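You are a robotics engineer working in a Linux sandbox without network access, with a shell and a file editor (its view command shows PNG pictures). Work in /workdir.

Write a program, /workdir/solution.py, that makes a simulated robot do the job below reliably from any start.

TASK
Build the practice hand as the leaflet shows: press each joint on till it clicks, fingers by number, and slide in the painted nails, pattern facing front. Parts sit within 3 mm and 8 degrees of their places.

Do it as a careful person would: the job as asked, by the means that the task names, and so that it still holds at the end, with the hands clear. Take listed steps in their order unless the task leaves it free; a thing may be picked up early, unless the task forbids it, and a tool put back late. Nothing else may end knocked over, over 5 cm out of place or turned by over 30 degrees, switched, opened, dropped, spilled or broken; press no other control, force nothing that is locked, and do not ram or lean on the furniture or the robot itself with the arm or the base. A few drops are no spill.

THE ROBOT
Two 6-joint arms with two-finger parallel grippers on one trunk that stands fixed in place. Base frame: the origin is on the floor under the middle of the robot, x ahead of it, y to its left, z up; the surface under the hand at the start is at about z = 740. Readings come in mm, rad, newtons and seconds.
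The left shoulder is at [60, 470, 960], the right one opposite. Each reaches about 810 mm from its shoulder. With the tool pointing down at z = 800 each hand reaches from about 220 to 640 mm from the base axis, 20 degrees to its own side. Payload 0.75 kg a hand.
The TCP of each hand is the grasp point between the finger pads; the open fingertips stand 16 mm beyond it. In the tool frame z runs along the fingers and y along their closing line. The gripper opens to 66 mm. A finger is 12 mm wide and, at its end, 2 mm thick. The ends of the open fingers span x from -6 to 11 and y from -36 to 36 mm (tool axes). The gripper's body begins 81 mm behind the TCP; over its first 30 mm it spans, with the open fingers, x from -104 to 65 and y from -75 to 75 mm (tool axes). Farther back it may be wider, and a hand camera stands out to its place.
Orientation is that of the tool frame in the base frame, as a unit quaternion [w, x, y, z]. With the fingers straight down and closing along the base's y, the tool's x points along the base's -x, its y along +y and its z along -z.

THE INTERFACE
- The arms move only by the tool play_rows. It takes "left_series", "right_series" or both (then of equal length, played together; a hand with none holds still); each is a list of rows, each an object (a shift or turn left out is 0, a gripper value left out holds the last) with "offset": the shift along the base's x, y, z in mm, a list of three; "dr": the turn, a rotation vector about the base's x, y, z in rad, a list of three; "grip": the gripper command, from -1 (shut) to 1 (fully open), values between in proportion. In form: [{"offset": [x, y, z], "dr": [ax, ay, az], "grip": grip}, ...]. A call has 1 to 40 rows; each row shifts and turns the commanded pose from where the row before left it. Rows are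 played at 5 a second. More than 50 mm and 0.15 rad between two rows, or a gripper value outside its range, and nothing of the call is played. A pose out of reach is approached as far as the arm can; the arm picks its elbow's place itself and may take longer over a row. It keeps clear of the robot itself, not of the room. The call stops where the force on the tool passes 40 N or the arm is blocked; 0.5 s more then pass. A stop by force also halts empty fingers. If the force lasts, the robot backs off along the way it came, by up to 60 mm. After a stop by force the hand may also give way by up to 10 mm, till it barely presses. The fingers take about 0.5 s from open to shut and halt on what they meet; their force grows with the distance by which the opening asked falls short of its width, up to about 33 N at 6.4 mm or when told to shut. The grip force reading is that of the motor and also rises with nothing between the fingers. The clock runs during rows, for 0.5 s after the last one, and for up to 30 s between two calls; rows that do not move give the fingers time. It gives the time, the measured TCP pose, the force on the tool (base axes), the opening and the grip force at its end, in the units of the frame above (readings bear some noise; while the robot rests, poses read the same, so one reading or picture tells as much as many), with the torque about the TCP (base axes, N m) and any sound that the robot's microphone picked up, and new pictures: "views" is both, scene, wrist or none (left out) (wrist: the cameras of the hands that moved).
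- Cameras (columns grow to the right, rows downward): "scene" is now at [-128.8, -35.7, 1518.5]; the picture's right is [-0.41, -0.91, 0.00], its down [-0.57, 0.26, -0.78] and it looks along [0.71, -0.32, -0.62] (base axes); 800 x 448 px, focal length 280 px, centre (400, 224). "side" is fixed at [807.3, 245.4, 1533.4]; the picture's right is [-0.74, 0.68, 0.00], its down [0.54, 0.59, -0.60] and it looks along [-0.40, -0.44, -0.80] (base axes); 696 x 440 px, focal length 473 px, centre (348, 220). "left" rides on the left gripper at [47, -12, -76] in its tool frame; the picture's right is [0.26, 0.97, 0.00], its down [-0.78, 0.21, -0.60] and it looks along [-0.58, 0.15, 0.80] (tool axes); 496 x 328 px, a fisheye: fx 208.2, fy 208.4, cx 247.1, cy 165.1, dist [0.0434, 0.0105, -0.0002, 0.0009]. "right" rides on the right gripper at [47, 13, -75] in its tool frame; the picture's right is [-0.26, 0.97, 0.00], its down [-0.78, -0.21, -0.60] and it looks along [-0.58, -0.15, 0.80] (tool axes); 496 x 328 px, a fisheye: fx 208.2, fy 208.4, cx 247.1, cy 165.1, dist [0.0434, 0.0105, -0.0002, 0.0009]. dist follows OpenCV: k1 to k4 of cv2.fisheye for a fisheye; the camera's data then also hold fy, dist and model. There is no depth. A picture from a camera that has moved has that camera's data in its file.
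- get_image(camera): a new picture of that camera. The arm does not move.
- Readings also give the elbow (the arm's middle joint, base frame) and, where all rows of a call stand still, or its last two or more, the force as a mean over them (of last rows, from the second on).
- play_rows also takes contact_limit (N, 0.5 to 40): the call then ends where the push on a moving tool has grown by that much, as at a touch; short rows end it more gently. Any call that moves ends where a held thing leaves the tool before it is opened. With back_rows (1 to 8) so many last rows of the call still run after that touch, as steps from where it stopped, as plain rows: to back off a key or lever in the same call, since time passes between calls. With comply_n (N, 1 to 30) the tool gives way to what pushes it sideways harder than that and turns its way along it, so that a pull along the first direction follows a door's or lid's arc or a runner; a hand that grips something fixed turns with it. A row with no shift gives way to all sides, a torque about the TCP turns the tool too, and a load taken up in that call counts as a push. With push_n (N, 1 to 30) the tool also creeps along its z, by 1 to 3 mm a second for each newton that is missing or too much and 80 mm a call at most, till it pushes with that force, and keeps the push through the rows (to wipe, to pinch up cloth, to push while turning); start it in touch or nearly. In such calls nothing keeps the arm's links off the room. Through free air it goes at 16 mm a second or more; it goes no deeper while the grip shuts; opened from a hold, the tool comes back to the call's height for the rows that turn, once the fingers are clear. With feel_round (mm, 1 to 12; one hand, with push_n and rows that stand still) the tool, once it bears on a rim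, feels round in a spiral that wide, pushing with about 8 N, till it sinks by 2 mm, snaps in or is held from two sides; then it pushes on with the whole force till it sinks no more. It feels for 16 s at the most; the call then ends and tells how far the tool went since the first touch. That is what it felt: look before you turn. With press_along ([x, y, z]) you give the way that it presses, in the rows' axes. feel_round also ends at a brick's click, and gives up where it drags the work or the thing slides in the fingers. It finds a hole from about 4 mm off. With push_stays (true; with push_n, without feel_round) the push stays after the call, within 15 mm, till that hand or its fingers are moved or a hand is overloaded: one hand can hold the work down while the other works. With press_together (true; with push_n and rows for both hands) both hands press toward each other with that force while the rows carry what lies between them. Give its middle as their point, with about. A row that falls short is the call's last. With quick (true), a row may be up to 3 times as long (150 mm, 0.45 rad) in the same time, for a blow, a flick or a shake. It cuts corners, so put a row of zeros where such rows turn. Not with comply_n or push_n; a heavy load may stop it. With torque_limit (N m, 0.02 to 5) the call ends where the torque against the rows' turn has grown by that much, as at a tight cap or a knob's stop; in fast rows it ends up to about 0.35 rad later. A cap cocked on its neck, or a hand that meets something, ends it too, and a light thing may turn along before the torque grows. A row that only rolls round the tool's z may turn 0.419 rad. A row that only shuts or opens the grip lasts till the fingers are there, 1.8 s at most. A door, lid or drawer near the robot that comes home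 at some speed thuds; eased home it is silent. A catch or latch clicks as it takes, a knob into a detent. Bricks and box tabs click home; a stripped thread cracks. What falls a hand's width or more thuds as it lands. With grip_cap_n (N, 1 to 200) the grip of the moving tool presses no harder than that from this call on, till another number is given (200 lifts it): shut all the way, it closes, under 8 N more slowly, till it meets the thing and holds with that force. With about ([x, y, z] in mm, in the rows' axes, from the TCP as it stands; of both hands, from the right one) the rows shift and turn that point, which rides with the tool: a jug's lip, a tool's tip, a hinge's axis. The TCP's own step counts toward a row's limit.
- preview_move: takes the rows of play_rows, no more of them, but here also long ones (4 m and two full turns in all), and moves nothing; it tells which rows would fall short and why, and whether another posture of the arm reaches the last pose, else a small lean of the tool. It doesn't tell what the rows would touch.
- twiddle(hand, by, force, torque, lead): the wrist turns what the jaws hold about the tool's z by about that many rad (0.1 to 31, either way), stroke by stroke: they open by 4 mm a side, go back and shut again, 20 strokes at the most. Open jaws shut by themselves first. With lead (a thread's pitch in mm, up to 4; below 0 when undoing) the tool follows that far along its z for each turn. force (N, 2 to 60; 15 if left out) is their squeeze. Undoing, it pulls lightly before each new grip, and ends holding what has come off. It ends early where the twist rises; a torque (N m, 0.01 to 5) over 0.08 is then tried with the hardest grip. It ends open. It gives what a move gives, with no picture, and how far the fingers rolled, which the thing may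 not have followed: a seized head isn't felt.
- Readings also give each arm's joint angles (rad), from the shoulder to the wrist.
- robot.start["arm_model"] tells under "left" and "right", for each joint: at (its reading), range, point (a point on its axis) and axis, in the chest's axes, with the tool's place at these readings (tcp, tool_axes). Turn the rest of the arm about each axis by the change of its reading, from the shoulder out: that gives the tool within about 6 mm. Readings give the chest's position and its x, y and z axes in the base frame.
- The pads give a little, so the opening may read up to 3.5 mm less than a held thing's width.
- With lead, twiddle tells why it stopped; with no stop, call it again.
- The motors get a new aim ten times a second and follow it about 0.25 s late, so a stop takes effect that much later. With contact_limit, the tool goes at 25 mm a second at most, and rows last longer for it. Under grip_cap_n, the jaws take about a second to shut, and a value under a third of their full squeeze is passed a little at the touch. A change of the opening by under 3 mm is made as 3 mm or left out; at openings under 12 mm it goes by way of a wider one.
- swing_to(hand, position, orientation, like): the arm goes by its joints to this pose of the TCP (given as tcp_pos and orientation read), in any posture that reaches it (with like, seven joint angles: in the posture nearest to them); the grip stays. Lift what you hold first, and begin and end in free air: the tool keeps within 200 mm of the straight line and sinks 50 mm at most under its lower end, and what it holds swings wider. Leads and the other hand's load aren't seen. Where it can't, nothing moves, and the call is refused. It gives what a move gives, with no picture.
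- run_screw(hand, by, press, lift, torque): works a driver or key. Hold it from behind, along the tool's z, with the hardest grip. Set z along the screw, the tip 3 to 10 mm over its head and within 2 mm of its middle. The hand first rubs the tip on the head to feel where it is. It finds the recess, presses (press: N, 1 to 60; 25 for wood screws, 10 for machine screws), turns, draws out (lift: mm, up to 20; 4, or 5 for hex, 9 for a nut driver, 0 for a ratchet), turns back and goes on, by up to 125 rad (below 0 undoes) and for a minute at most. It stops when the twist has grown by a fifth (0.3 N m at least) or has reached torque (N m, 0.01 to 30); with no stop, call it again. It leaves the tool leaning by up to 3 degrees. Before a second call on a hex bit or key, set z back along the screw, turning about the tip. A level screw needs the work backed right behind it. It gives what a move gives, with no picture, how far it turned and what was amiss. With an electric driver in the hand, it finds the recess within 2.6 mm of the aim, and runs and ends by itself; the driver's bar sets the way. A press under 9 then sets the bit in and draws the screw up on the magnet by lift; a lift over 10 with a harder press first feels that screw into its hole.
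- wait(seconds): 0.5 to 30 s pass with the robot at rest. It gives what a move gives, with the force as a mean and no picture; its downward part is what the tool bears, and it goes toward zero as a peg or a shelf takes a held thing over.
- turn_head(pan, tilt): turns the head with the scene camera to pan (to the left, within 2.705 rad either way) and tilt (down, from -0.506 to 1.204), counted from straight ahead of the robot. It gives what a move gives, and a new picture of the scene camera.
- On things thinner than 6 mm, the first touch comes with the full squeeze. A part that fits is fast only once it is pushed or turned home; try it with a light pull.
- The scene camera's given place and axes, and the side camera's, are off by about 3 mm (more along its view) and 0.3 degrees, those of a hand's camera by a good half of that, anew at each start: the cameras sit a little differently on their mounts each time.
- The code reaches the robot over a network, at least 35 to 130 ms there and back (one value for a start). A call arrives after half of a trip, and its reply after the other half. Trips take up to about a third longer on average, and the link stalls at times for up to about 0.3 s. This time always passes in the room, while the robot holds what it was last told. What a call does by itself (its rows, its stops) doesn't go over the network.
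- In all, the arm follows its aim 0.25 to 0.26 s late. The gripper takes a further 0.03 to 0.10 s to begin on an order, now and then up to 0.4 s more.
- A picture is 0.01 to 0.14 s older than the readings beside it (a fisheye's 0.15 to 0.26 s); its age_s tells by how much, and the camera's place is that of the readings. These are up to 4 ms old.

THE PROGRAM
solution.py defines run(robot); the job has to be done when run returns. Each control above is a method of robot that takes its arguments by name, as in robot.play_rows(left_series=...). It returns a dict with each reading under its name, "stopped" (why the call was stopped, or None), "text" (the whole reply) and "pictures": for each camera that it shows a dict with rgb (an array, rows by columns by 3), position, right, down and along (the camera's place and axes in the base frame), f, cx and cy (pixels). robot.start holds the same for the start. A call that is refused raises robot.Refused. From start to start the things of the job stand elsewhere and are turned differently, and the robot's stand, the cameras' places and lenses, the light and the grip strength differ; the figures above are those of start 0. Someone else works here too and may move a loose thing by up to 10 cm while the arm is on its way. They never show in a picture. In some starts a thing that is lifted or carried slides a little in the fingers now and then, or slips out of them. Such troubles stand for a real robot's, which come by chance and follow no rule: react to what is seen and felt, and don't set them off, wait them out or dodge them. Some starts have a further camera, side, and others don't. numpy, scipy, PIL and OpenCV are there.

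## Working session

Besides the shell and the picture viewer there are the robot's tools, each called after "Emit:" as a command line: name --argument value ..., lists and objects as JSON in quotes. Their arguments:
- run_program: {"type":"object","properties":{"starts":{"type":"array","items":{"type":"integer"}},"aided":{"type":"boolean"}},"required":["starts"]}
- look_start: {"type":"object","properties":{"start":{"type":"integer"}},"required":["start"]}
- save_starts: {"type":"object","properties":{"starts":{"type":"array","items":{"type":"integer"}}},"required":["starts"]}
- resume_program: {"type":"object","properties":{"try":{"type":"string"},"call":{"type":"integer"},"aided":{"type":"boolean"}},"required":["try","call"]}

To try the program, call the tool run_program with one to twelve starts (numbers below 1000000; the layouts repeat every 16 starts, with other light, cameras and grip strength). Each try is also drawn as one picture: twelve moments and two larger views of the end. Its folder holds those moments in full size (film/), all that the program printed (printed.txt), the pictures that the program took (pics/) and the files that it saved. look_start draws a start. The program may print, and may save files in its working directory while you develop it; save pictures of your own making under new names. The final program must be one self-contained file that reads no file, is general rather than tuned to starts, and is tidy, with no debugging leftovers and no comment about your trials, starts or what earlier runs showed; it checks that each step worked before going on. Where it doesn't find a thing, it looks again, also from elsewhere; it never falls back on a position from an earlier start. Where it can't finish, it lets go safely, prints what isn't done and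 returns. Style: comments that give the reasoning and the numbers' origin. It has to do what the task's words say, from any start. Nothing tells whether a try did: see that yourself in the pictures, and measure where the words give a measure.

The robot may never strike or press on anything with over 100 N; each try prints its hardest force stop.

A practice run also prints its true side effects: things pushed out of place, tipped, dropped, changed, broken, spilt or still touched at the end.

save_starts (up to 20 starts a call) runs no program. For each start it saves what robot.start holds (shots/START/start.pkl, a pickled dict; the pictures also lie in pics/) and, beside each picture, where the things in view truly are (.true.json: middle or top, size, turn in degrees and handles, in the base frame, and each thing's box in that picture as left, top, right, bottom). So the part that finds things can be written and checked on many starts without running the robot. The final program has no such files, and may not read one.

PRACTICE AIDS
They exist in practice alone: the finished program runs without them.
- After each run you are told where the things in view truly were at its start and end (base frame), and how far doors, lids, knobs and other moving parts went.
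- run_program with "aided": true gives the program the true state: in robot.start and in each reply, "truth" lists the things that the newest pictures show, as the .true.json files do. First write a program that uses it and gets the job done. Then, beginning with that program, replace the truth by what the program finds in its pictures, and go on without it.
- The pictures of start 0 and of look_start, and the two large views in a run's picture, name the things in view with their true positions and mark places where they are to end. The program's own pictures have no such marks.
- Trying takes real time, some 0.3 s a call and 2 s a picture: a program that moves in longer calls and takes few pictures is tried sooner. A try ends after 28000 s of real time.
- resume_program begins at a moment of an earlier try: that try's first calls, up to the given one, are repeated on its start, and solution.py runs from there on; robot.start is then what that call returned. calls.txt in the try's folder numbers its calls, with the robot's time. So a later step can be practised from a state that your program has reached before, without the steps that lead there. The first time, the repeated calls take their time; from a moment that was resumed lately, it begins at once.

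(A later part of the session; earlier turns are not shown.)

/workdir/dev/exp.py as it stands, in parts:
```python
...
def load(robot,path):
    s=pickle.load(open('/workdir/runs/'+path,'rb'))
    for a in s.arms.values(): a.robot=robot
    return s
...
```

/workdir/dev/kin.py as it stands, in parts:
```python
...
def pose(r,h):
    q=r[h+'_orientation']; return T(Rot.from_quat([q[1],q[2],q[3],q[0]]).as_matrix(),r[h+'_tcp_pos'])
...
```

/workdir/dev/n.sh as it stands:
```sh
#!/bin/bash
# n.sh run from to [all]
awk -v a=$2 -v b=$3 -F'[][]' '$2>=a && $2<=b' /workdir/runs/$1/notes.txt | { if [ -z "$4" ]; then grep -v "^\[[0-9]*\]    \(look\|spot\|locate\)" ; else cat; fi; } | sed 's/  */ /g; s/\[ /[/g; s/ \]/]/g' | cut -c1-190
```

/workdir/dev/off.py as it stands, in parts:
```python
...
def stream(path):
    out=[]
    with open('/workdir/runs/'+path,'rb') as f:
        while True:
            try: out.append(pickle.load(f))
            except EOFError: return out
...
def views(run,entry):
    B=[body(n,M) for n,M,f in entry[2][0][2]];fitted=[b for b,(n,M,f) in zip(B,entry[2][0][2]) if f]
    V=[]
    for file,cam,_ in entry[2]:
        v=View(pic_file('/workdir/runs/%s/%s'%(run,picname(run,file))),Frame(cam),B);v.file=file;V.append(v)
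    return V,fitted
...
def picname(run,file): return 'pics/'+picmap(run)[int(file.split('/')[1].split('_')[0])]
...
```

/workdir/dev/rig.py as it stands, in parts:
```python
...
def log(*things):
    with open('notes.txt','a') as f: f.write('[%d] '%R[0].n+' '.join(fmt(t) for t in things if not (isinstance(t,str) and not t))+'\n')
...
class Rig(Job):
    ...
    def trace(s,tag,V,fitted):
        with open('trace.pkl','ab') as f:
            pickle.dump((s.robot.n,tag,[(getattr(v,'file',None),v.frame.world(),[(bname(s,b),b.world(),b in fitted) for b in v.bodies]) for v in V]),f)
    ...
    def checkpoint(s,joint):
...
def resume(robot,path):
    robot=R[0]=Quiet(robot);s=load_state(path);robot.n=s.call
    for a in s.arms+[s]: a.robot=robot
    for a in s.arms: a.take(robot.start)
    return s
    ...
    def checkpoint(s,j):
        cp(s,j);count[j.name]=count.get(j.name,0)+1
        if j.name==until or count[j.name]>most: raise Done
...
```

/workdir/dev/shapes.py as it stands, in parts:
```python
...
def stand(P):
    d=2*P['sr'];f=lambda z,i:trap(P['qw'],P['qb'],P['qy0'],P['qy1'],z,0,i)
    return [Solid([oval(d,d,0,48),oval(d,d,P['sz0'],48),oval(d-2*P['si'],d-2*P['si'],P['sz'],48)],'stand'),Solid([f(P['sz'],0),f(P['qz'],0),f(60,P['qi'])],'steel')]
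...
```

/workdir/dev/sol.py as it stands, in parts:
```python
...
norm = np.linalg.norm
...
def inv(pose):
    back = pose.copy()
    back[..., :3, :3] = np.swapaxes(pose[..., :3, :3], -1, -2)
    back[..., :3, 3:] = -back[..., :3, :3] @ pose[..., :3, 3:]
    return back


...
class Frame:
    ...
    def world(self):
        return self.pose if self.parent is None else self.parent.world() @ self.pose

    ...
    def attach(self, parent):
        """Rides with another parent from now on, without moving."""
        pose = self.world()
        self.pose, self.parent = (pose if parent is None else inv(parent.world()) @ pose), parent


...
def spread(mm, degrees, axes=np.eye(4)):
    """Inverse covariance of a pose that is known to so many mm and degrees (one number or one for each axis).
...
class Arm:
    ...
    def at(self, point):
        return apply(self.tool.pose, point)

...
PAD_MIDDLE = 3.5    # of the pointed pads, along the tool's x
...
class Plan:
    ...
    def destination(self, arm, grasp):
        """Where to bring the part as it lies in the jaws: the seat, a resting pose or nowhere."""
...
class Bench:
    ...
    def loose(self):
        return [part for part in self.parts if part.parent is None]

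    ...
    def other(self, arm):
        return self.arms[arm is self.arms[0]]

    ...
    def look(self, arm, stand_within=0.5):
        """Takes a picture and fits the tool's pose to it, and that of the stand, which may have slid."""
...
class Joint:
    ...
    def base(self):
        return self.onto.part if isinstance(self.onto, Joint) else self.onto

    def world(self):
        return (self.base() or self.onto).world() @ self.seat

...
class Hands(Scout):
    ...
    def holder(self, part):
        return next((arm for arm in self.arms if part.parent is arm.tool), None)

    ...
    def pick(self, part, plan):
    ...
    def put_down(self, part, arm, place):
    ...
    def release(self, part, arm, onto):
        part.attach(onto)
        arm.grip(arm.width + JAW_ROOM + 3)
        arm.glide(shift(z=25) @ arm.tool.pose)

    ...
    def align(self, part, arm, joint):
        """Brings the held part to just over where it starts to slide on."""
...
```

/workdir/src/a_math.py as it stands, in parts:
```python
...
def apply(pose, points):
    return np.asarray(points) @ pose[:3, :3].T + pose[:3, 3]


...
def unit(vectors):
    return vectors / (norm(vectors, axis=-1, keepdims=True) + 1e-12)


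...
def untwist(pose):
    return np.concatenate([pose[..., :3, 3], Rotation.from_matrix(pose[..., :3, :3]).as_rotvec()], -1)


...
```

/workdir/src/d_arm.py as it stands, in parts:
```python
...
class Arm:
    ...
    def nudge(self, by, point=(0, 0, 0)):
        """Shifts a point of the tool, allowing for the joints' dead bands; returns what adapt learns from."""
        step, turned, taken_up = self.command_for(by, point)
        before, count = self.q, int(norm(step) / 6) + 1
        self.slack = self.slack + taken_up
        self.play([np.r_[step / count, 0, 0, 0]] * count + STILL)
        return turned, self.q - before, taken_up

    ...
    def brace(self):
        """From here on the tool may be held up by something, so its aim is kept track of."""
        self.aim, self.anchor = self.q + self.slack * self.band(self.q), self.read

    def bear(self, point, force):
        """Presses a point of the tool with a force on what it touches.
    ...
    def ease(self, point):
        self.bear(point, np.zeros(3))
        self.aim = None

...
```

View /workdir/v/a.png

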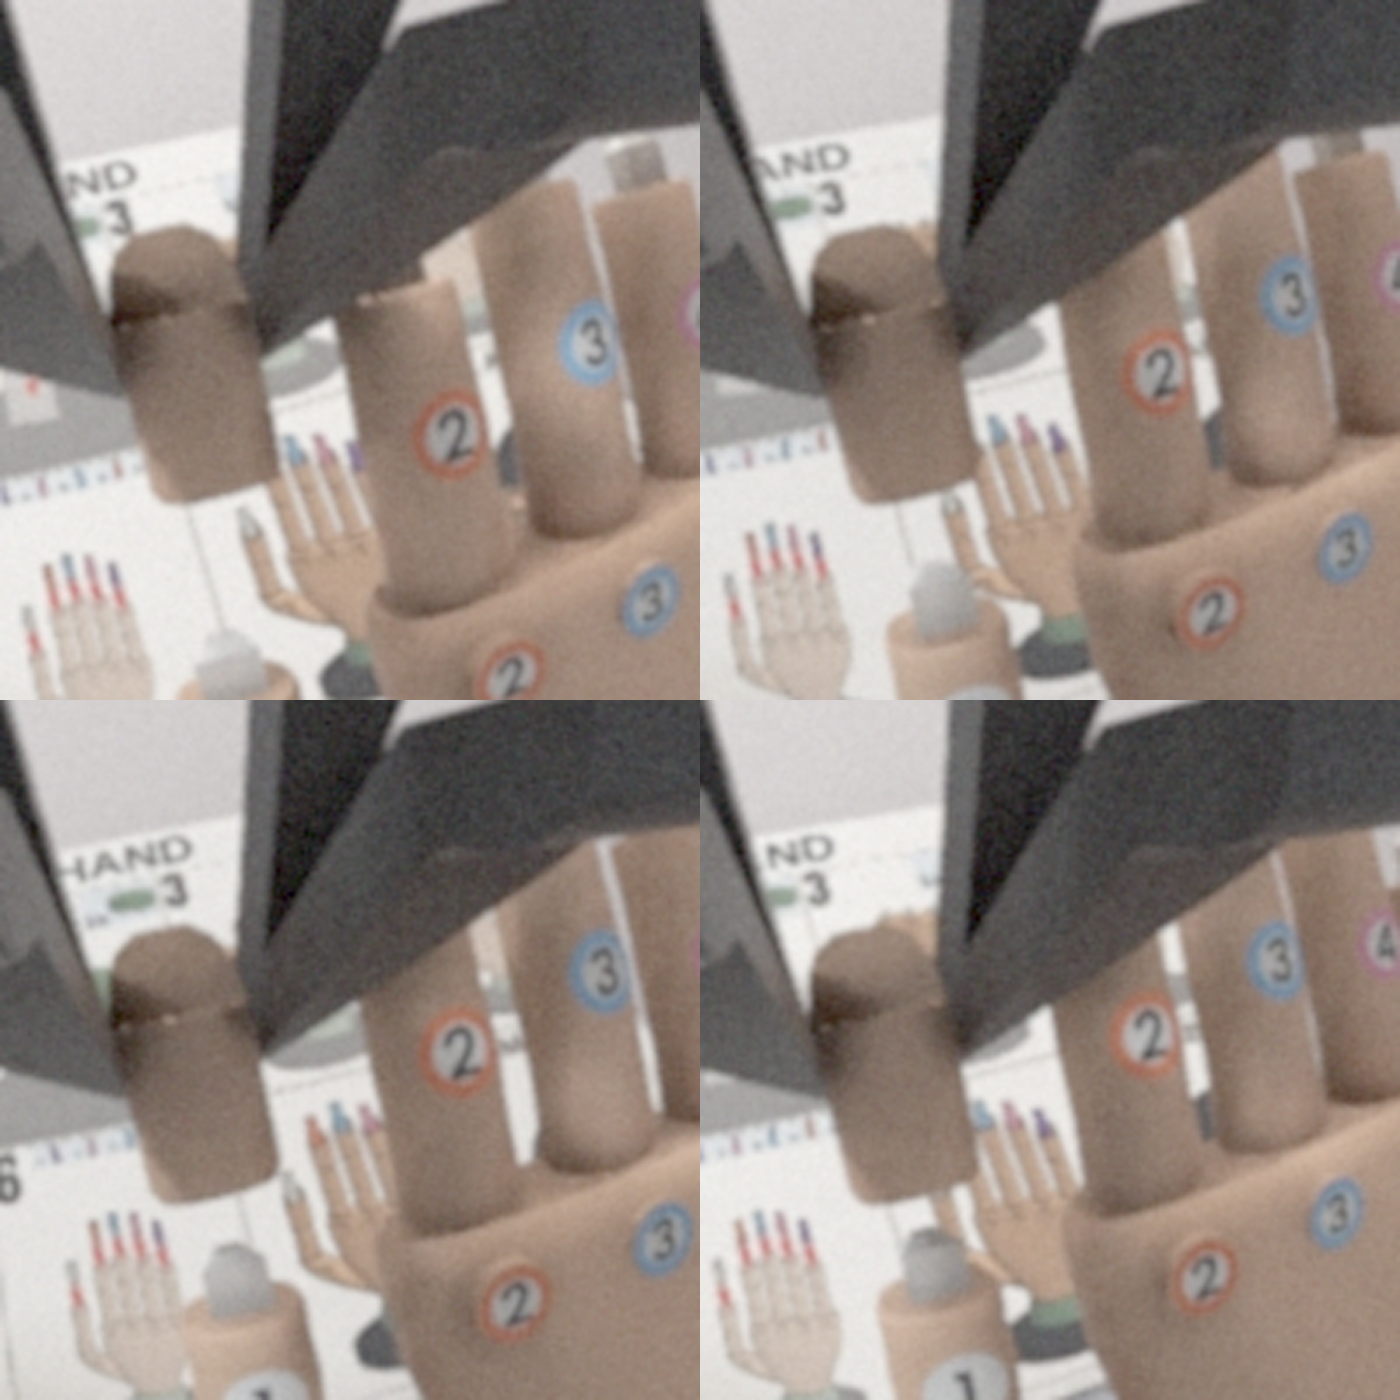

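```bash
cd /workdir && python - <<'EOF'
import sys;sys.path.insert(0,'dev')
from off import *
for e in stream('039_start20/trace.pkl'):
    if e[0] in(428,432,435,454,462) and e[1]=='look':
        V,F=views('039_start20',e);B=V[0].bodies;N_={b.name:b for b in B}
        v=V[-1];palm=N_['palm'];fs=[N_['finger %d'%k] for k in range(1,6)]
        was=[f.pose for f in fs];cam=v.frame.pose
        f=Fit([v],[palm]+fs+B[:2],{v.frame:spread(3,1.5),**{x:spread((.5,.5,1.5),(4,4,6)) for x in fs}},(6,4,3,2,2))
        print(e[0],f.hits,f.tried,untwist(inv(cam)@v.frame.pose)*[1,1,1,57,57,57])
        for x,w in zip(fs[:3],was): print('    ',x.name,untwist(inv(w)@x.pose)*[1,1,1,57,57,57])
for n,k,kw,r in stream('039_start20/calls.pkl'):
    if 427<=n<=467 and 'right_series' in kw: print(n,r['right_wrist_force'],r['right_wrist_torque'],end=' | ')
EOF
```

```text
428 [65. 42. 55. 43. 27. 25.  7.  0.] [86. 51. 73. 50. 30. 37.  7.  0.] [ 0.4   0.23 -0.1  -0.05 -0.11 -0.09]
     finger 1 [ 0.2  -0.03  0.   -0.99  0.01 -0.78]
     finger 2 [ 0.13 -0.11  0.17 -0.92  0.1   1.74]
     finger 3 [ 0.11 -0.13  0.58 -0.03 -0.37  4.02]
432 [76. 41. 36. 34. 37. 26. 10.  0.] [99. 55. 65. 42. 45. 37. 13.  0.] [ 0.38  0.01  0.02 -0.04 -0.11 -0.23]
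     finger 1 [ 0.14  0.   -0.14 -0.77  0.03 -0.68]
     finger 2 [-0.01 -0.08  0.26  0.13 -0.27  2.51]
     finger 3 [ 0.01 -0.03  0.39 -0.37 -0.05  4.4 ]
435 [74. 56. 36. 23. 20. 27.  9.  0.] [95. 75. 57. 33. 21. 37. 13.  0.] [ 0.25  0.45 -0.44 -0.   -0.01 -0.07]
     finger 1 [ 0.23 -0.01  0.07 -0.08 -0.34 -1.8 ]
     finger 2 [-0.07 -0.01  0.48  0.51  0.43  1.33]
     finger 3 [ 0.1  -0.12  0.81  0.86  0.5   0.6 ]
454 [79. 58. 33. 26. 27. 28.  3.  0.] [106.  78.  56.  49.  39.  38.   3.   0.] [-0.07  0.5  -0.65 -0.08  0.14  0.09]
     finger 1 [ 0.05 -0.03  0.04 -0.75 -0.08 -1.52]
     finger 2 [ 0.   -0.06  0.52  0.44 -0.    1.82]
     finger 3 [-0.02 -0.02  0.64  0.01  0.06  4.55]
462 [77. 58. 30. 24. 18. 27. 13.  1.] [100.  77.  52.  30.  19.  37.  19.   1.] [-0.28  0.53 -0.49 -0.04  0.14  0.15]
     finger 1 [ 0.1  -0.07  0.09 -0.58  0.17 -1.78]
     finger 2 [-0.01 -0.03  0.42  0.4   0.8   1.04]
     finger 3 [-0.03 -0.02  0.66  0.53  1.06  0.81]
427 [-5.5, -8.8, -0.3] [0.07, -0.04, 0.0] | 428 [-6.1, -9.3, 0.3] [0.06, -0.05, -0.01] | 429 [6.3, 10.2, -0.5] [-0.09, 0.05, -0.02] | 432 [4.5, 7.8, -0.2] [-0.04, 0.04, 0.01] | 433 [-4.5, -8.6, 1.0] [0.1, -0.05, 0.02] | 435 [-4.5, -8.8, 0.9] [0.09, -0.02, 0.04] | 436 [4.1, 8.4, 3.9] [-0.08, -0.01, -0.03] | 437 [3.6, 5.7, 4.3] [-0.1, 0.01, -0.03] | 438 [2.9, 4.2, 5.7] [-0.17, 0.02, -0.01] | 439 [2.7, 5.6, 7.9] [-0.14, -0.03, -0.07] | 440 [4.1, 4.4, 9.0] [-0.11, -0.05, -0.06] | 441 [-2.2, -8.1, -0.7] [0.12, -0.08, 0.09] | 442 [2.0, 6.9, 0.9] [-0.02, 0.02, -0.14] | 443 [0.9, 6.8, 3.6] [-0.1, 0.06, -0.04] | 444 [0.4, 5.9, 1.8] [0.04, -0.01, -0.09] | 445 [0.4, 7.5, 1.4] [-0.04, 0.05, -0.09] | 446 [0.3, 7.0, 3.8] [-0.05, 0.06, -0.03] | 447 [4.3, 12.3, 0.1] [0.03, -0.05, -0.01] | 448 [4.1, 14.3, 1.9] [0.01, 0.03, 0.02] | 449 [2.9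, 12.5, 2.2] [0.03, 0.03, -0.02] | 450 [2.0, 12.7, 2.9] [0.01, -0.02, -0.03] | 451 [1.3, 10.6, 2.8] [-0.03, -0.02, 0.01] | 452 [0.2, 11.3, 4.3] [0.0, 0.05, -0.04] | 454 [-0.4, 10.8, 4.4] [-0.01, 0.03, 0.02] | 455 [-7.1, -3.0, 5.9] [0.19, -0.07, 0.06] | 456 [4.2, 14.1, 5.0] [0.13, -0.03, -0.04] | 457 [4.8, 13.6, 7.8] [0.0, -0.02, -0.02] | 458 [2.7, 13.2, 9.3] [0.01, -0.05, 0.03] | 459 [1.9, 10.1, 9.0] [0.08, -0.07, 0.08] | 460 [1.1, 9.8, 9.7] [0.01, -0.02, -0.02] | 462 [1.9, 9.8, 10.2] [0.02, -0.02, 0.02] | 463 [-0.1, 6.9, 10.7] [0.01, -0.07, 0.0] | 464 [1.5, 9.9, 10.3] [0.0, -0.03, 0.01] | 465 [2.4, 7.8, 10.9] [-0.02, -0.02, 0.0] | 466 [1.2, 7.3, 12.1] [-0.02, 0.03, 0.01] | 467 [-3.4, 1.5, 14.9] [0.06, 0.1, 0.05] | 
```

```bash
cd /workdir && grep -l -i "snap\|click" runs/*/printed.txt runs/*/notes.txt | tr '\n' ' '; echo; for f in $(grep -l -i "snap" runs/*/printed.txt); do echo "== $f"; grep -i -B2 -A1 "snap" $f | cut -c1-140 | head -12; done | head -70
```

```text
runs/021_start4/printed.txt runs/024_start4/printed.txt runs/025_start4/printed.txt runs/026_start4/printed.txt runs/027_start4/printed.txt runs/028_start4/printed.txt runs/031_start4/printed.txt runs/033_start4/printed.txt runs/037_start3/notes.txt runs/038_start3/notes.txt runs/038_start4/notes.txt runs/039_start17/notes.txt runs/039_start20/notes.txt 
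== runs/027_start4/printed.txt
  bear 12 [-0.3 -0.7  0.5] [-3.8 -2.4 15.4] [ 0.9 -0.6 -1.2]
  bear 15 [-0.4 -0.4  0.4] [ 2.8  1.1 18. ] [ 1.1 -0.8 -1.4]
   [169] TEXT ['heard: snap']
  bear 18 [-0.5 -0.2 -0.1] [-1.1 -0.9 20.1] [ 1.2 -0.8 -1.4]
  bear 21 [-0.5 -0.1 -0.2] [-1.3 -0.5 22. ] [ 1.2 -0.8 -1.4]
   [171] TEXT ['heard: snap']
  bear 24 [-0.3 -0.  -1.2] [-2.4 -1.2 22.8] [ 1.5 -0.8 -1.3]
== runs/028_start4/printed.txt
  bear 15 [-3.5  0.6  0.2] [-1.3  2.1 15.8] [-1.3 -0.   3.8]
  bear 18 [-4.8  1.1 -0.6] [ 3.6 -0.9 19.5] [-1.4 -0.   3.7]
   [229] TEXT ['heard: snap']
  bear 21 [-9.5  1.4 -3.8] [ 3.5  0.1 22.1] [-1.2  0.4  3.8]
== runs/031_start4/printed.txt
  12 [0.1 0.4 9.7] [ 2.5  0.7 17.3]
[([537.0, -68.0, 949.0], [930.0, 967.0], -89.0, 2), ([537.0, -68.0, 902.0], [873.0, 930.0], -86.0, 0)]
   [275] TEXT ['heard: snap']
  16 [0.  0.2 0.6] [ 4.5  2.7 17.2]
== runs/033_start4/printed.txt
  bear 15 [ 0.2 -0.1 10.3] [ 5.4  2.5 17.5] [-0.2 -0.5  1.7]
  bear 18 [ 0.1 -0.2 10. ] [ 1.5  1.  18.1] [-0.  -0.2  1.7]
   [265] TEXT ['heard: snap']
  bear 21 [ 0.1 -0.5  1. ] [ 5.4  3.2 17.9] [-0.2  0.   1.4]
```

```bash
cd /workdir && python - <<'EOF'
import sys;sys.path.insert(0,'/workdir/dev')
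from off import *
im=cv2.imread('/workdir/runs/039_start20/'+picname('039_start20','pics/434_left.png'))[::-1,::-1][150:328,0:170]
a=cv2.resize(im,None,fx=4.5,fy=4.5,interpolation=cv2.INTER_CUBIC)
cv2.imwrite('v/a.png',a)
EOF
ls v | head -50
```

```text
a.png
b.png
c.png
c2.png
c6.png
c7.png
d.png
d1.txt
d2.txt
```

```bash
cd /workdir && cut -c1-150 runs/031_start4/printed.txt | tail -22; echo; cut -c1-150 runs/033_start4/printed.txt | grep -v "look\|locate" | head -40;  cut -c1-150 runs/027_start4/printed.txt | grep -v "look\|locate" | tail -12
```

```text
  [-0.1  0.4 12.5] [5.4 1.5 7.4] [  0.6   0.7   0.9  25.   63.6 -51. ]
[([537.0, -68.0, 951.0], [933.0, 969.0], -89.0, 1), ([537.0, -68.0, 902.0], [873.0, 931.0], -86.0, 0)]
  3 [ 0.2  0.3 11.6] [ 2.9  0.8 10.7]
[([537.0, -68.0, 950.0], [932.0, 969.0], -89.0, 1), ([537.0, -68.0, 902.0], [873.0, 931.0], -86.0, 0)]
  6 [ 0.1  0.4 10.3] [ 2.5 -0.2 14. ]
[([537.0, -68.0, 949.0], [931.0, 968.0], -89.0, 1), ([537.0, -68.0, 902.0], [873.0, 931.0], -86.0, 0)]
  9 [0.3 0.4 9.9] [-4.2 -3.9 14.4]
[([537.0, -68.0, 949.0], [931.0, 967.0], -89.0, 2), ([537.0, -68.0, 902.0], [873.0, 930.0], -86.0, 0)]
  12 [0.1 0.4 9.7] [ 2.5  0.7 17.3]
[([537.0, -68.0, 949.0], [930.0, 967.0], -89.0, 2), ([537.0, -68.0, 902.0], [873.0, 930.0], -86.0, 0)]
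   [275] TEXT ['heard: snap']
  16 [0.  0.2 0.6] [ 4.5  2.7 17.2]
[([537.0, -68.0, 940.0], [921.0, 958.0], -90.0, 1), ([537.0, -68.0, 902.0], [873.0, 931.0], -86.0, 0)]
  20 [-0.5  0.6  0. ] [ 1.7  1.4 27.3]
[([537.0, -68.0, 939.0], [921.0, 957.0], -90.0, 0), ([537.0, -68.0, 902.0], [873.0, 930.0], -86.0, 0)]
  24 [-0.7  0.8 -1.1] [ 3.8  0.7 30.4]
[([537.0, -68.0, 939.0], [921.0, 957.0], -90.0, 0), ([537.0, -68.0, 902.0], [873.0, 930.0], -86.0, 0)]

  tip right 0.0 az74 t30 [-0.5  0.1 20.1]
  gripped 16.8 [ 0.9  0.3 -0.5  0.  -0.   0.3] [-3.1 -1.6  2.8]
  watch az-59 t48 185
  miss [ 0.6  1.1  3.   0.7 -0.4 -0.6]
  check [-0.1 -0.3 14.5 -0.7 -0.3  1.9]
  entered [-0.5  0.4 12.8] [5.4 2.7 5.8]
  bear 3 [-0.1 -0.1 12.6] [-4.6 -1.6  1.7] [-0.3 -0.6  1.5]
  bear 6 [-0.1 -0.1 12.4] [-2.  -0.4  6.2] [-0.3 -0.5  1.9]
  bear 9 [ 0.2 -0.2 11.6] [-3.  -2.3  8.6] [-0.3 -0.5  1.9]
  bear 12 [-0.1 -0.  11.1] [ 2.2  2.  12.5] [-0.2 -0.3  1.9]
  bear 15 [ 0.2 -0.1 10.3] [ 5.4  2.5 17.5] [-0.2 -0.5  1.7]
  bear 18 [ 0.1 -0.2 10. ] [ 1.5  1.  18.1] [-0.  -0.2  1.7]
   [265] TEXT ['heard: snap']
  bear 21 [ 0.1 -0.5  1. ] [ 5.4  3.2 17.9] [-0.2  0.   1.4]
  eased [ 0.2 -0.4  1.2] [-0.8  0.7  0.5]
  clicked 1 [ 0.2 -0.4  1.2  0.1 -0.5  1.8]
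   [270] TEXT ['taken']
   [271] TEXT ['taken']
  T practice fingertip [536.0, -68.0, 940.0] -89.0 0 [922.0, 958.0]
  T practice finger [536.0, -68.0, 902.0] -86.0 0 [873.0, 930.0]
  T practice stand [536.0, -55.0, 778.0] -91.0 0 [748.0, 808.0]
saved t4 at call 271
skip 100 0 -12
skip 100 15 10
skip 100 90 0
skip 105 0 40
skip 110 0 -25
saved t4b at call 292
  bear 24 [-0.3 -0.  -1.2] [-2.4 -1.2 22.8] [ 1.5 -0.8 -1.3]
  bear 27 [-0.3  0.1 -1.2] [ 0.7 -0.2 27.8] [ 1.5 -0.8 -1.3]
  bear 30 [-0.3  0.2 -1.3] [ 1.8  0.4 32.2] [ 1.5 -0.7 -1.4]
  eased [ 0.1 -0.4 -0.7] [-5.5 -1.9 -3.1]
  clicked 0 [ 0.1 -0.4 -0.7  0.7  0.8 -1.2]
   [178] TEXT ['taken']
   [179] TEXT ['taken']
  T wrist cuff [536.0, -56.0, 777.0] -95.0 0 [766.0, 788.0]
  T practice palm [536.0, -40.0, 835.0] -92.0 0 [788.0, 882.0]
  T practice finger [535.0, -69.0, 902.0] -87.0 0 [873.0, 930.0]
  T practice stand [536.0, -56.0, 778.0] -93.0 0 [748.0, 808.0]
saved f4 at call 179
```

View /workdir/v/a.png

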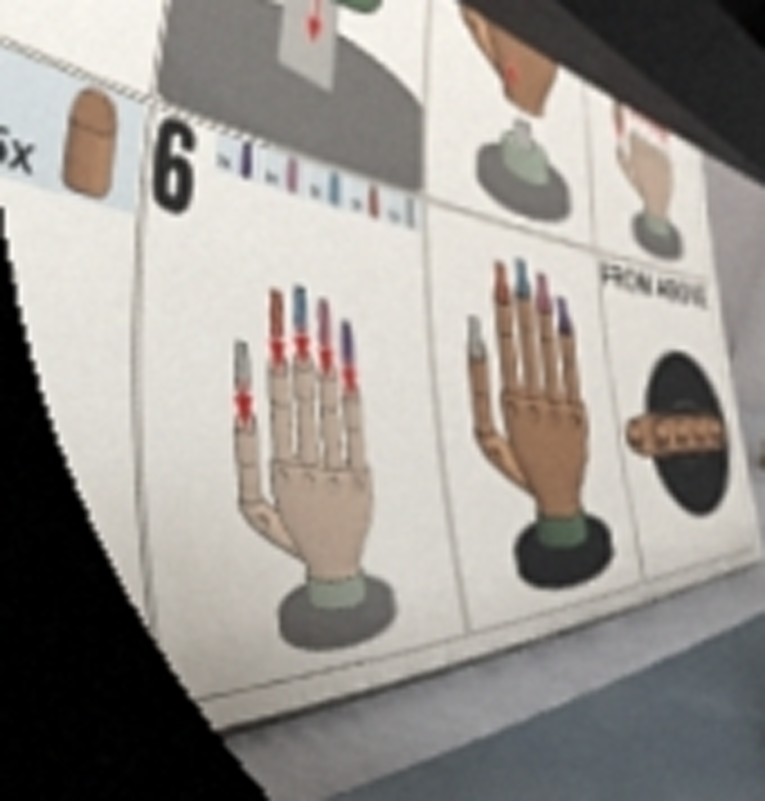

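```bash
cd /workdir && python - <<'EOF'
import sys;sys.path.insert(0,'dev')
from off import *
C=stream('039_start20/calls.pkl')
for n,k,kw,r in C:
    if n in(415,428,431,432,434,435,453,454,461,462,475,476) and r.get('truth'):
        print(n,[(t['name'][9:],t['centre'],t.get('turn')) for t in r['truth'] if t['name'] in('practice thumb','practice stand','practice palm') or t['name']=='practice fingertip' and t['centre'][2]>850])
print([t for t in C[434][3]['truth'] if 'tip' in t['name']][0])
EOF
```

```text
415 [('palm', [541.0, -32.0, 835.0], None), ('thumb', [540.0, 25.0, 859.0], None)]
428 [('palm', [541.0, -32.0, 835.0], None), ('thumb', [540.0, 25.0, 859.0], None), ('fingertip', [540.0, 32.0, 923.0], None)]
431 [('palm', [541.0, -32.0, 835.0], None), ('thumb', [540.0, 25.0, 859.0], None), ('fingertip', [544.0, 20.0, 916.0], None)]
432 [('palm', [541.0, -32.0, 835.0], None), ('thumb', [540.0, 25.0, 859.0], None), ('fingertip', [544.0, 20.0, 916.0], None)]
434 [('palm', [541.0, -32.0, 835.0], None), ('thumb', [539.0, 25.0, 859.0], None), ('fingertip', [539.0, 26.0, 908.0], None)]
435 [('palm', [541.0, -32.0, 835.0], None), ('thumb', [539.0, 25.0, 859.0], None), ('fingertip', [539.0, 26.0, 908.0], None)]
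453 [('palm', [538.0, -29.0, 835.0], None), ('thumb', [537.0, 28.0, 859.0], None), ('fingertip', [537.0, 28.0, 905.0], None)]
454 [('palm', [538.0, -29.0, 835.0], None), ('thumb', [537.0, 28.0, 859.0], None), ('fingertip', [537.0, 27.0, 905.0], None)]
461 [('palm', [538.0, -30.0, 835.0], None), ('thumb', [537.0, 27.0, 859.0], None), ('fingertip', [537.0, 27.0, 903.0], None)]
462 [('palm', [538.0, -30.0, 835.0], None), ('thumb', [537.0, 27.0, 859.0], None), ('fingertip', [537.0, 27.0, 903.0], None)]
475 [('palm', [538.0, -30.0, 835.0], None), ('thumb', [537.0, 27.0, 859.0], None), ('fingertip', [537.0, 27.0, 887.0], None)]
476 [('palm', [538.0, -30.0, 835.0], None), ('thumb', [537.0, 27.0, 859.0], None), ('fingertip', [537.0, 27.0, 887.0], None)]
{'name': 'practice fingertip', 'centre': [537.0, -158.0, 766.0], 'size': [19.0, 17.0, 36.0], 'yaw': -90.0, 'tilt': 0, 'foot_top_z': [748.0, 784.0]}
```

```bash
cd /workdir && cat > dev/x40.py <<'EOF'
from rig import *
def experiment(robot,path,todo):
    job=resume(robot,path)
    try:
        for where,n,top in todo:
            joint=next(j for j in job.joints if j.name=='tip %d'%n)
            part=min([p for p in job.loose() if p.kind=='tip'],key=lambda p:norm(p.middle()[:2]-where))
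            log('#### tip',part.middle(),'on',n)
            for _ in range(4):
                plan=job.plan(part,joint);job.pick(part,plan);arm=job.holder(part);dest=plan.destination(arm,part.grasp)
                if dest is plan.seat: break
                job.put_down(part,arm,dest)
            joint.entry=top;job.align(part,arm,joint);joint.entry=9
            place=lambda:apply(inv(joint.world()),arm.at(part.pose[:3,3]))
            pads=apply(part.pose,(0,0,apply(inv(part.pose),(PAD_MIDDLE,0,8))[Z]))
            middle=job.stand.world()[:3,3];outward=(arm.at(pads)-middle)*[1,1,0]
            way=unit(middle+outward*min(1,40/(norm(outward)+1e-9))-arm.at(pads))
            for _ in range(3):
                stuck=0
                while stuck<2 and place()[Z]>.5:
                    z=place()[Z];arm.nudge(apply(joint.world(),(0,0,z-2.5))-arm.at(part.pose[:3,3]),part.pose[:3,3]);log('to',place(),arm.force)
                    stuck=(stuck+1)*(z-place()[Z]<1)
                z=place()[Z];arm.brace()
                for f in range(3,28,3):
                    arm.bear(pads,f*way);log('bear',f,place(),arm.force)
                    if z-place()[Z]>5: break
                arm.ease(pads);log('eased',place(),arm.force)
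                if place()[Z]<1.5: break
            part.attach(joint.base());part.pose,part.fixed,joint.part=joint.seat,True,part
            job.release(part,arm,joint.base());job.look(job.other(arm),3)
            log('truth',str([(t['name'][9:],t['centre']) for t in job.robot.truth if t['centre'][2]>850]))
            job.checkpoint(joint)
    except Exception: print(traceback.format_exc()[-900:])
EOF
cat > solution.py <<'EOF'
import sys; sys.path.insert(0,'/workdir/dev')
from x40 import experiment
def run(robot): experiment(robot,'039_start20/s0416.pkl',[((545,-231),1,36),((545,-151),5,30),((515,-365),2,22)])
EOF
```

```text
(no output)
```

Emit:
resume_program --try "039_start20" --call 416 --aided true

```text
start 20: the program ran to its end; ended at 1179 s after 196 calls; force stops 0; side effects: none; picture: runs/040_start20/film.png
truly, at the start (base frame, mm): wrist cuff middle [499.0, 63.0, 759.0], turned 16.0 degrees; painted nail middle [605.0, -238.0, 769.0], turned -90.0 degrees; painted nail middle [605.0, -318.0, 769.0], turned -90.0 degrees; painted nail middle [605.0, -198.0, 769.0], turned -90.0 degrees; painted nail middle [605.0, -158.0, 769.0], turned -90.0 degrees; painted nail middle [605.0, -278.0, 769.0], turned -90.0 degrees; practice palm middle [588.0, 138.0, 795.0], turned -90.0 degrees; practice thumb middle [377.0, -273.0, 748.0], turned -173.0 degrees; practice fingertip middle [538.0, -158.0, 766.0], turned -90.0 degrees; practice finger middle [475.0, -158.0, 774.0], turned -90.0 degrees; practice fingertip middle [573.0, -209.0, 757.0], turned -146.0 degrees; practice finger middle [457.0, -321.0, 756.0], turned -19.0 degrees; practice fingertip middle [538.0, -238.0, 766.0], turned -90.0 degrees; practice finger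 middle [475.0, -198.0, 776.0], turned -90.0 degrees; practice fingertip middle [678.0, -248.0, 749.0], turned 14.0 degrees; practice finger middle [475.0, -238.0, 770.0], turned -90.0 degrees
truly, at the end (base frame, mm): wrist cuff middle [541.0, -49.0, 777.0], turned -92.0 degrees; painted nail middle [605.0, -238.0, 769.0], turned -90.0 degrees; painted nail middle [605.0, -318.0, 769.0], turned -90.0 degrees; painted nail middle [605.0, -198.0, 769.0], turned -90.0 degrees; painted nail middle [605.0, -158.0, 769.0], turned -90.0 degrees; painted nail middle [605.0, -278.0, 769.0], turned -90.0 degrees; practice palm middle [542.0, -33.0, 835.0], turned -91.0 degrees; practice thumb middle [543.0, 24.0, 859.0], turned -92.0 degrees; practice fingertip middle [540.0, -87.0, 927.0], turned -90.0 degrees; practice finger middle [542.0, -11.0, 900.0], turned -88.0 degrees; practice fingertip middle [572.0, -209.0, 757.0], turned -146.0 degrees; practice finger middle [542.0, -36.0, 904.0], turned -87.0 degrees; practice fingertip middle [543.0, 24.0, 894.0], turned -93.0 degrees; practice finger middle [541.0, -61.0, 902.0], turned -91.0 degrees; practice fingertip middle [678.0, -248.0, 749.0], turned 14.0 degrees; practice finger middle [540.0, -87.0, 895.0], turned -88.0 degrees
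```

```bash
cd /workdir; dev/n.sh 040_start20 0 900 | grep -v "in hand\|watch\|gripped" | cut -c1-120 | sed 's/ \[[-0-9. ]*\]$/&/' | head -150
```

```text
[416] #### tip [544.9 -230.9 765.8] on 1.0
[416] tip [544.9 -230.9 765.8] right 2.9 az0 t60 [-0. -7.8 28.5]
[432] miss [-3.7 4.4 -3.3 -1.7 -0.7 -0.9]
[435] miss [1.5 -1.2 3.1 1.3 0.5 -1.3]
[447] check [-0.6 0.4 -0.2 1.3 0.4 -2.5]
[448] to [1.2 0.1 36.4] [1.8 1.2 1.3]
[449] to [-1. 1.5 35.2] [-6.1 -10. -0.1]
[450] to [0.2 -0.1 33.5] [7.1 9.9 -1.9]
[451] to [0.2 0. 33.4] [6.8 11.2 -0.9]
[452] to [0.2 0.2 32.9] [5. 9.2 0.6]
[453] bear 3.0 [-0.1 0.4 31.4] [0.8 3.3 1.7]
[454] bear 6.0 [-0. 0.2 29.8] [-0.4 -0.2 6.6]
[455] bear 9.0 [-0.2 0.2 29.1] [6.3 9.4 10.3]
[456] bear 12.0 [-0.2 -0.1 28.7] [3. 6.6 11.]
[457] TEXT ['heard: snap'] None
[457] bear 15.0 [1. -0.9 21.6] [7.1 9.7 10.3]
[458] eased [0.1 -1.1 21.7] [1.4 5.2 2.]
[459] to [-0.2 -0.8 21.5] [2.9 7. 3.8]
[460] to [-0.7 -0.2 21.4] [1.6 6.5 5.5]
[461] bear 3.0 [-0.7 -0.2 21.3] [-2.3 -1.3 7.9]
[462] bear 6.0 [-0.2 -0.6 17.4] [-1. 0.2 7.7]
[463] bear 9.0 [-0.2 -0.5 14.2] [4.1 4.7 11.3]
[464] eased [-0. -0.6 14.3] [-0.2 -2.2 1.]
[465] to [-0.3 0.2 14.2] [3.3 8. 3.9]
[466] to [-0.7 0.3 14.1] [0.9 0.8 7.9]
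[467] bear 3.0 [-0.3 0.3 11.8] [-0.4 2. 8.4]
[468] bear 6.0 [0.1 -0.4 7.] [-1.9 -2.1 11.2]
[469] eased [0.1 -0.3 7.3] [-1.4 -2.1 3.6]
[472] truth [('thumb', [539.0, 26.0, 859.0]), ('finger', [539.0, -9.0, 900.0]), ('finger', [540.0, -34.0, 904.0]), ('fin
[472] ===== tip 1 t=923
[472] #### tip [545.2 -150.6 765.8] on 5.0
[472] tip [545.2 -150.6 765.8] right 0.0 az75 t30 [-0.5 0.1 20.1]
[489] miss [-1.6 -2.1 -4.7 0. -0.9 1.1]
[492] miss [-0.2 0.8 1.2 -0.1 -0.1 0.6]
[499] check [-0.2 0.1 -1.5 -1. -0.2 0.8]
[500] to [-0.1 0.4 36.3] [5. 3.7 0.3]
[501] to [0. -0. 33.3] [6.3 2.4 0.7]
[502] to [-0. -0. 31.6] [7.6 4.5 1.4]
[503] to [0.4 -0.6 26.5] [2.9 2.1 -0.6]
[504] to [0. -0.3 24.1] [5.8 3.7 0.6]
[505] to [-0.2 0.1 22.] [3. 3.1 1.3]
[506] to [-0.5 0.6 21.6] [2.3 1.8 1.7]
[507] to [-0.1 -0.1 18.2] [3.1 3.5 1.3]
[508] to [0.3 -1.3 12.5] [1.6 1.6 0.7]
[509] to [0.2 -0.6 9.1] [1.3 2. 2.]
[510] to [-0.7 0.9 7.7] [1.6 0.1 3.1]
[511] to [-1. 0.4 7.] [3.2 2. 6.5]
[512] to [-0.5 -0.2 4.8] [4. 4.1 1.]
[513] to [-0.5 -0.1 1.5] [5.7 5. 2.7]
[514] to [-0.5 0.1 0.6] [6.3 4.9 7.3]
[515] to [-0.5 0.1 0.6] [6.3 5. 7.2]
[516] bear 3.0 [-0.6 0.2 0.5] [2.5 1.2 10.8]
[517] bear 6.0 [-0.6 0.2 0.5] [3.3 1.9 14.1]
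[518] bear 9.0 [-0.4 0.1 0.4] [6. 4.4 15.3]
[519] bear 12.0 [-0.2 -0.2 0.2] [-1.5 -0.3 15.8]
[520] bear 15.0 [-0.6 0. 0.1] [6.6 4.5 21.8]
[521] bear 18.0 [-0.1 -0.1 -0.] [1.1 0.5 22.5]
[522] bear 21.0 [-0. -0.2 -0.2] [5.7 5.3 25.8]
[523] bear 24.0 [0.1 -0.3 -0.5] [6.9 4.9 30.1]
[524] bear 27.0 [-0.1 -0.4 -0.8] [5.4 2.6 30.6]
[525] eased [0.9 -0.6 -0.1] [0.1 1.7 0.7]
[528] truth [('thumb', [543.0, 25.0, 859.0]), ('fingertip', [540.0, -86.0, 927.0]), ('finger', [542.0, -10.0, 900.0]), (
[528] ===== tip 5 t=1017
[528] #### tip [517.5 -355.5 749.3] on 2.0
[528] tip [517.5 -355.5 749.3] right 6.7 az150 t0 [0.5 11.3 20.9] makeshift
[543] put [0.5 -0.5 0.6 0.3 -0.3 0.6] [-5.5 -5.6 4.3] at [390. -60. 748.8] az139 t19H lying
[545] tip [390. -60. 748.8] right 2.7 az-30 t45 [0. 10.3 19.3]
[559] put [0.8 0.2 1.8 0.9 -0.5 -0.4] [1.6 -0.4 4.5] at [390. -60. 757.6] az88 t45H
[561] tip [390. -60. 757.6] right 0.2 az-29 t37 [0.2 -0.1 26.1]
[576] miss [3.5 -1.5 0.1 2.1 -1.6 -0.3]
[579] miss [-0.7 -0.5 0.7 -0.9 0.2 0.7]
[586] check [0.4 -0.2 -0.1 -1. 0.5 0.8]
[587] to [-0.6 -0.3 25.1] [5.8 5.7 1.8]
[588] to [-0.6 -0.3 23.7] [5.2 5.9 1.4]
[589] to [1.3 0.3 19.8] [6. 6.6 0.7]
[590] to [0.9 1. 17.4] [6.6 3.7 0.1]
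[591] to [0.4 -1.2 12.6] [4.9 3.4 -0.5]
[592] to [-1.3 -1. 10.8] [3.9 4.1 1.2]
[593] to [0.4 0.8 9.1] [1.7 2.6 1.7]
[594] to [0.1 0.8 8.2] [2.9 2.2 1.8]
[595] to [-0.4 -0. 5.1] [5.2 2.9 1.8]
[596] to [-0.5 -0. 1.9] [5.1 3.9 1.7]
[597] to [-0.4 0.3 0.7] [4.7 4. 4.]
[598] to [-0.6 0.4 0.6] [5.3 4.4 5.4]
[599] to [-0.5 0.4 0.6] [4.8 5.6 6.4]
[600] bear 3.0 [-0.9 0.6 0.2] [3. 2.6 10.]
[601] bear 6.0 [-0.9 0.4 0.2] [-0.5 -1.7 11.5]
[602] bear 9.0 [-1. 0.5 0.1] [2. 2.1 16.]
[603] bear 12.0 [-1.2 0.6 -0.] [-1.6 -0.4 18.3]
[604] bear 15.0 [-1.3 0.6 -0.1] [2.3 2.5 21.7]
[605] bear 18.0 [-1.3 0.5 -0.1] [3.7 3.1 24.7]
[606] bear 21.0 [-1.2 0.5 -0.2] [-2.5 -2.3 24.9]
[607] bear 24.0 [-1.3 0.4 -0.9] [5.2 3.5 30.4]
[608] bear 27.0 [-1.4 0.5 -1.4] [3.7 3.8 29.9]
[609] eased [-0.6 -0.9 -0.7] [-0.9 -0.5 -0.6]
[612] truth [('thumb', [543.0, 24.0, 859.0]), ('fingertip', [540.0, -87.0, 927.0]), ('finger', [542.0, -11.0, 900.0]), (
[612] ===== tip 2 t=1178
```

```bash
cd /workdir && python - <<'EOF'
import json,glob,numpy as np
for st in range(16):
    best=[]
    for f in glob.glob(f'shots/{st}/pics/*.true.json'):
        T=[t for t in json.load(open(f))['things'] if t['name'] in('practice fingertip','practice finger','practice thumb')]
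        if len(T)>len(best): best=T
    dy=-50 if st==0 else 0
    print(st,' '.join(('F' if t['name'][-3:]!='tip' else '(%d,%d%s)'%(t['centre'][0]-538,-(t['centre'][1]+158-dy),'S' if t['tilt']<20 else '')) for t in best),{tuple(t['size']) for t in best if t['name'][-3:]=='tip'})
EOF
```

```text
0 F (-13,-25) F (-13,31) F (0,80S) F (10,135) F (125,133) {(19.0, 17.0, 36.0)}
1 F (25,5) F (28,45) F (-20,2) F (-50,250) F {(19.0, 17.0, 36.0)}
2 F (19,-11) F (52,-195) F (12,51) F (158,53) F (-44,120) {(19.0, 17.0, 36.0)}
3 F (-40,-227) F (-17,-6) F (35,2) F (143,150) F {(19.0, 17.0, 36.0)}
4 F (0,0S) F (35,51) F (0,80S) F (140,90) F {(19.0, 17.0, 36.0)}
5 F (95,65) F (34,44) F (0,80S) F (-25,220) F {(19.0, 17.0, 36.0)}
6 F (91,23) F (-79,-111) F (-20,-28) F (98,113) F {(19.0, 17.0, 36.0)}
7 F (100,35) F (-20,79) F (-80,-53) F (37,169) F (174,168) {(19.0, 17.0, 36.0)}
8 F (43,44) F (22,4) F (-20,-208) F (150,40) F {(19.0, 17.0, 36.0)}
9 F (45,-199) F (21,18) F (0,80S) F (-34,230) F {(19.0, 17.0, 36.0)}
10 F (-14,-245) F (36,54) F (-17,81) F (166,184) F {(19.0, 17.0, 36.0)}
11 F (20,15) F (24,99) F (27,-206) F (62,220) F (174,109) {(19.0, 17.0, 36.0)}
12 F (98,24) F (0,40S) F (12,73) F (78,189) F {(19.0, 17.0, 36.0)}
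13 F (45,-202) F (0,40S) F (40,35) F (199,130) F (37,168) {(19.0, 17.0, 36.0)}
14 F (3,-23) F (42,-28) F (39,43) F (129,4) F {(19.0, 17.0, 36.0)}
15 F (-26,42) F (8,60) F (-76,-55) F (189,177) F {(19.0, 17.0, 36.0)}
```

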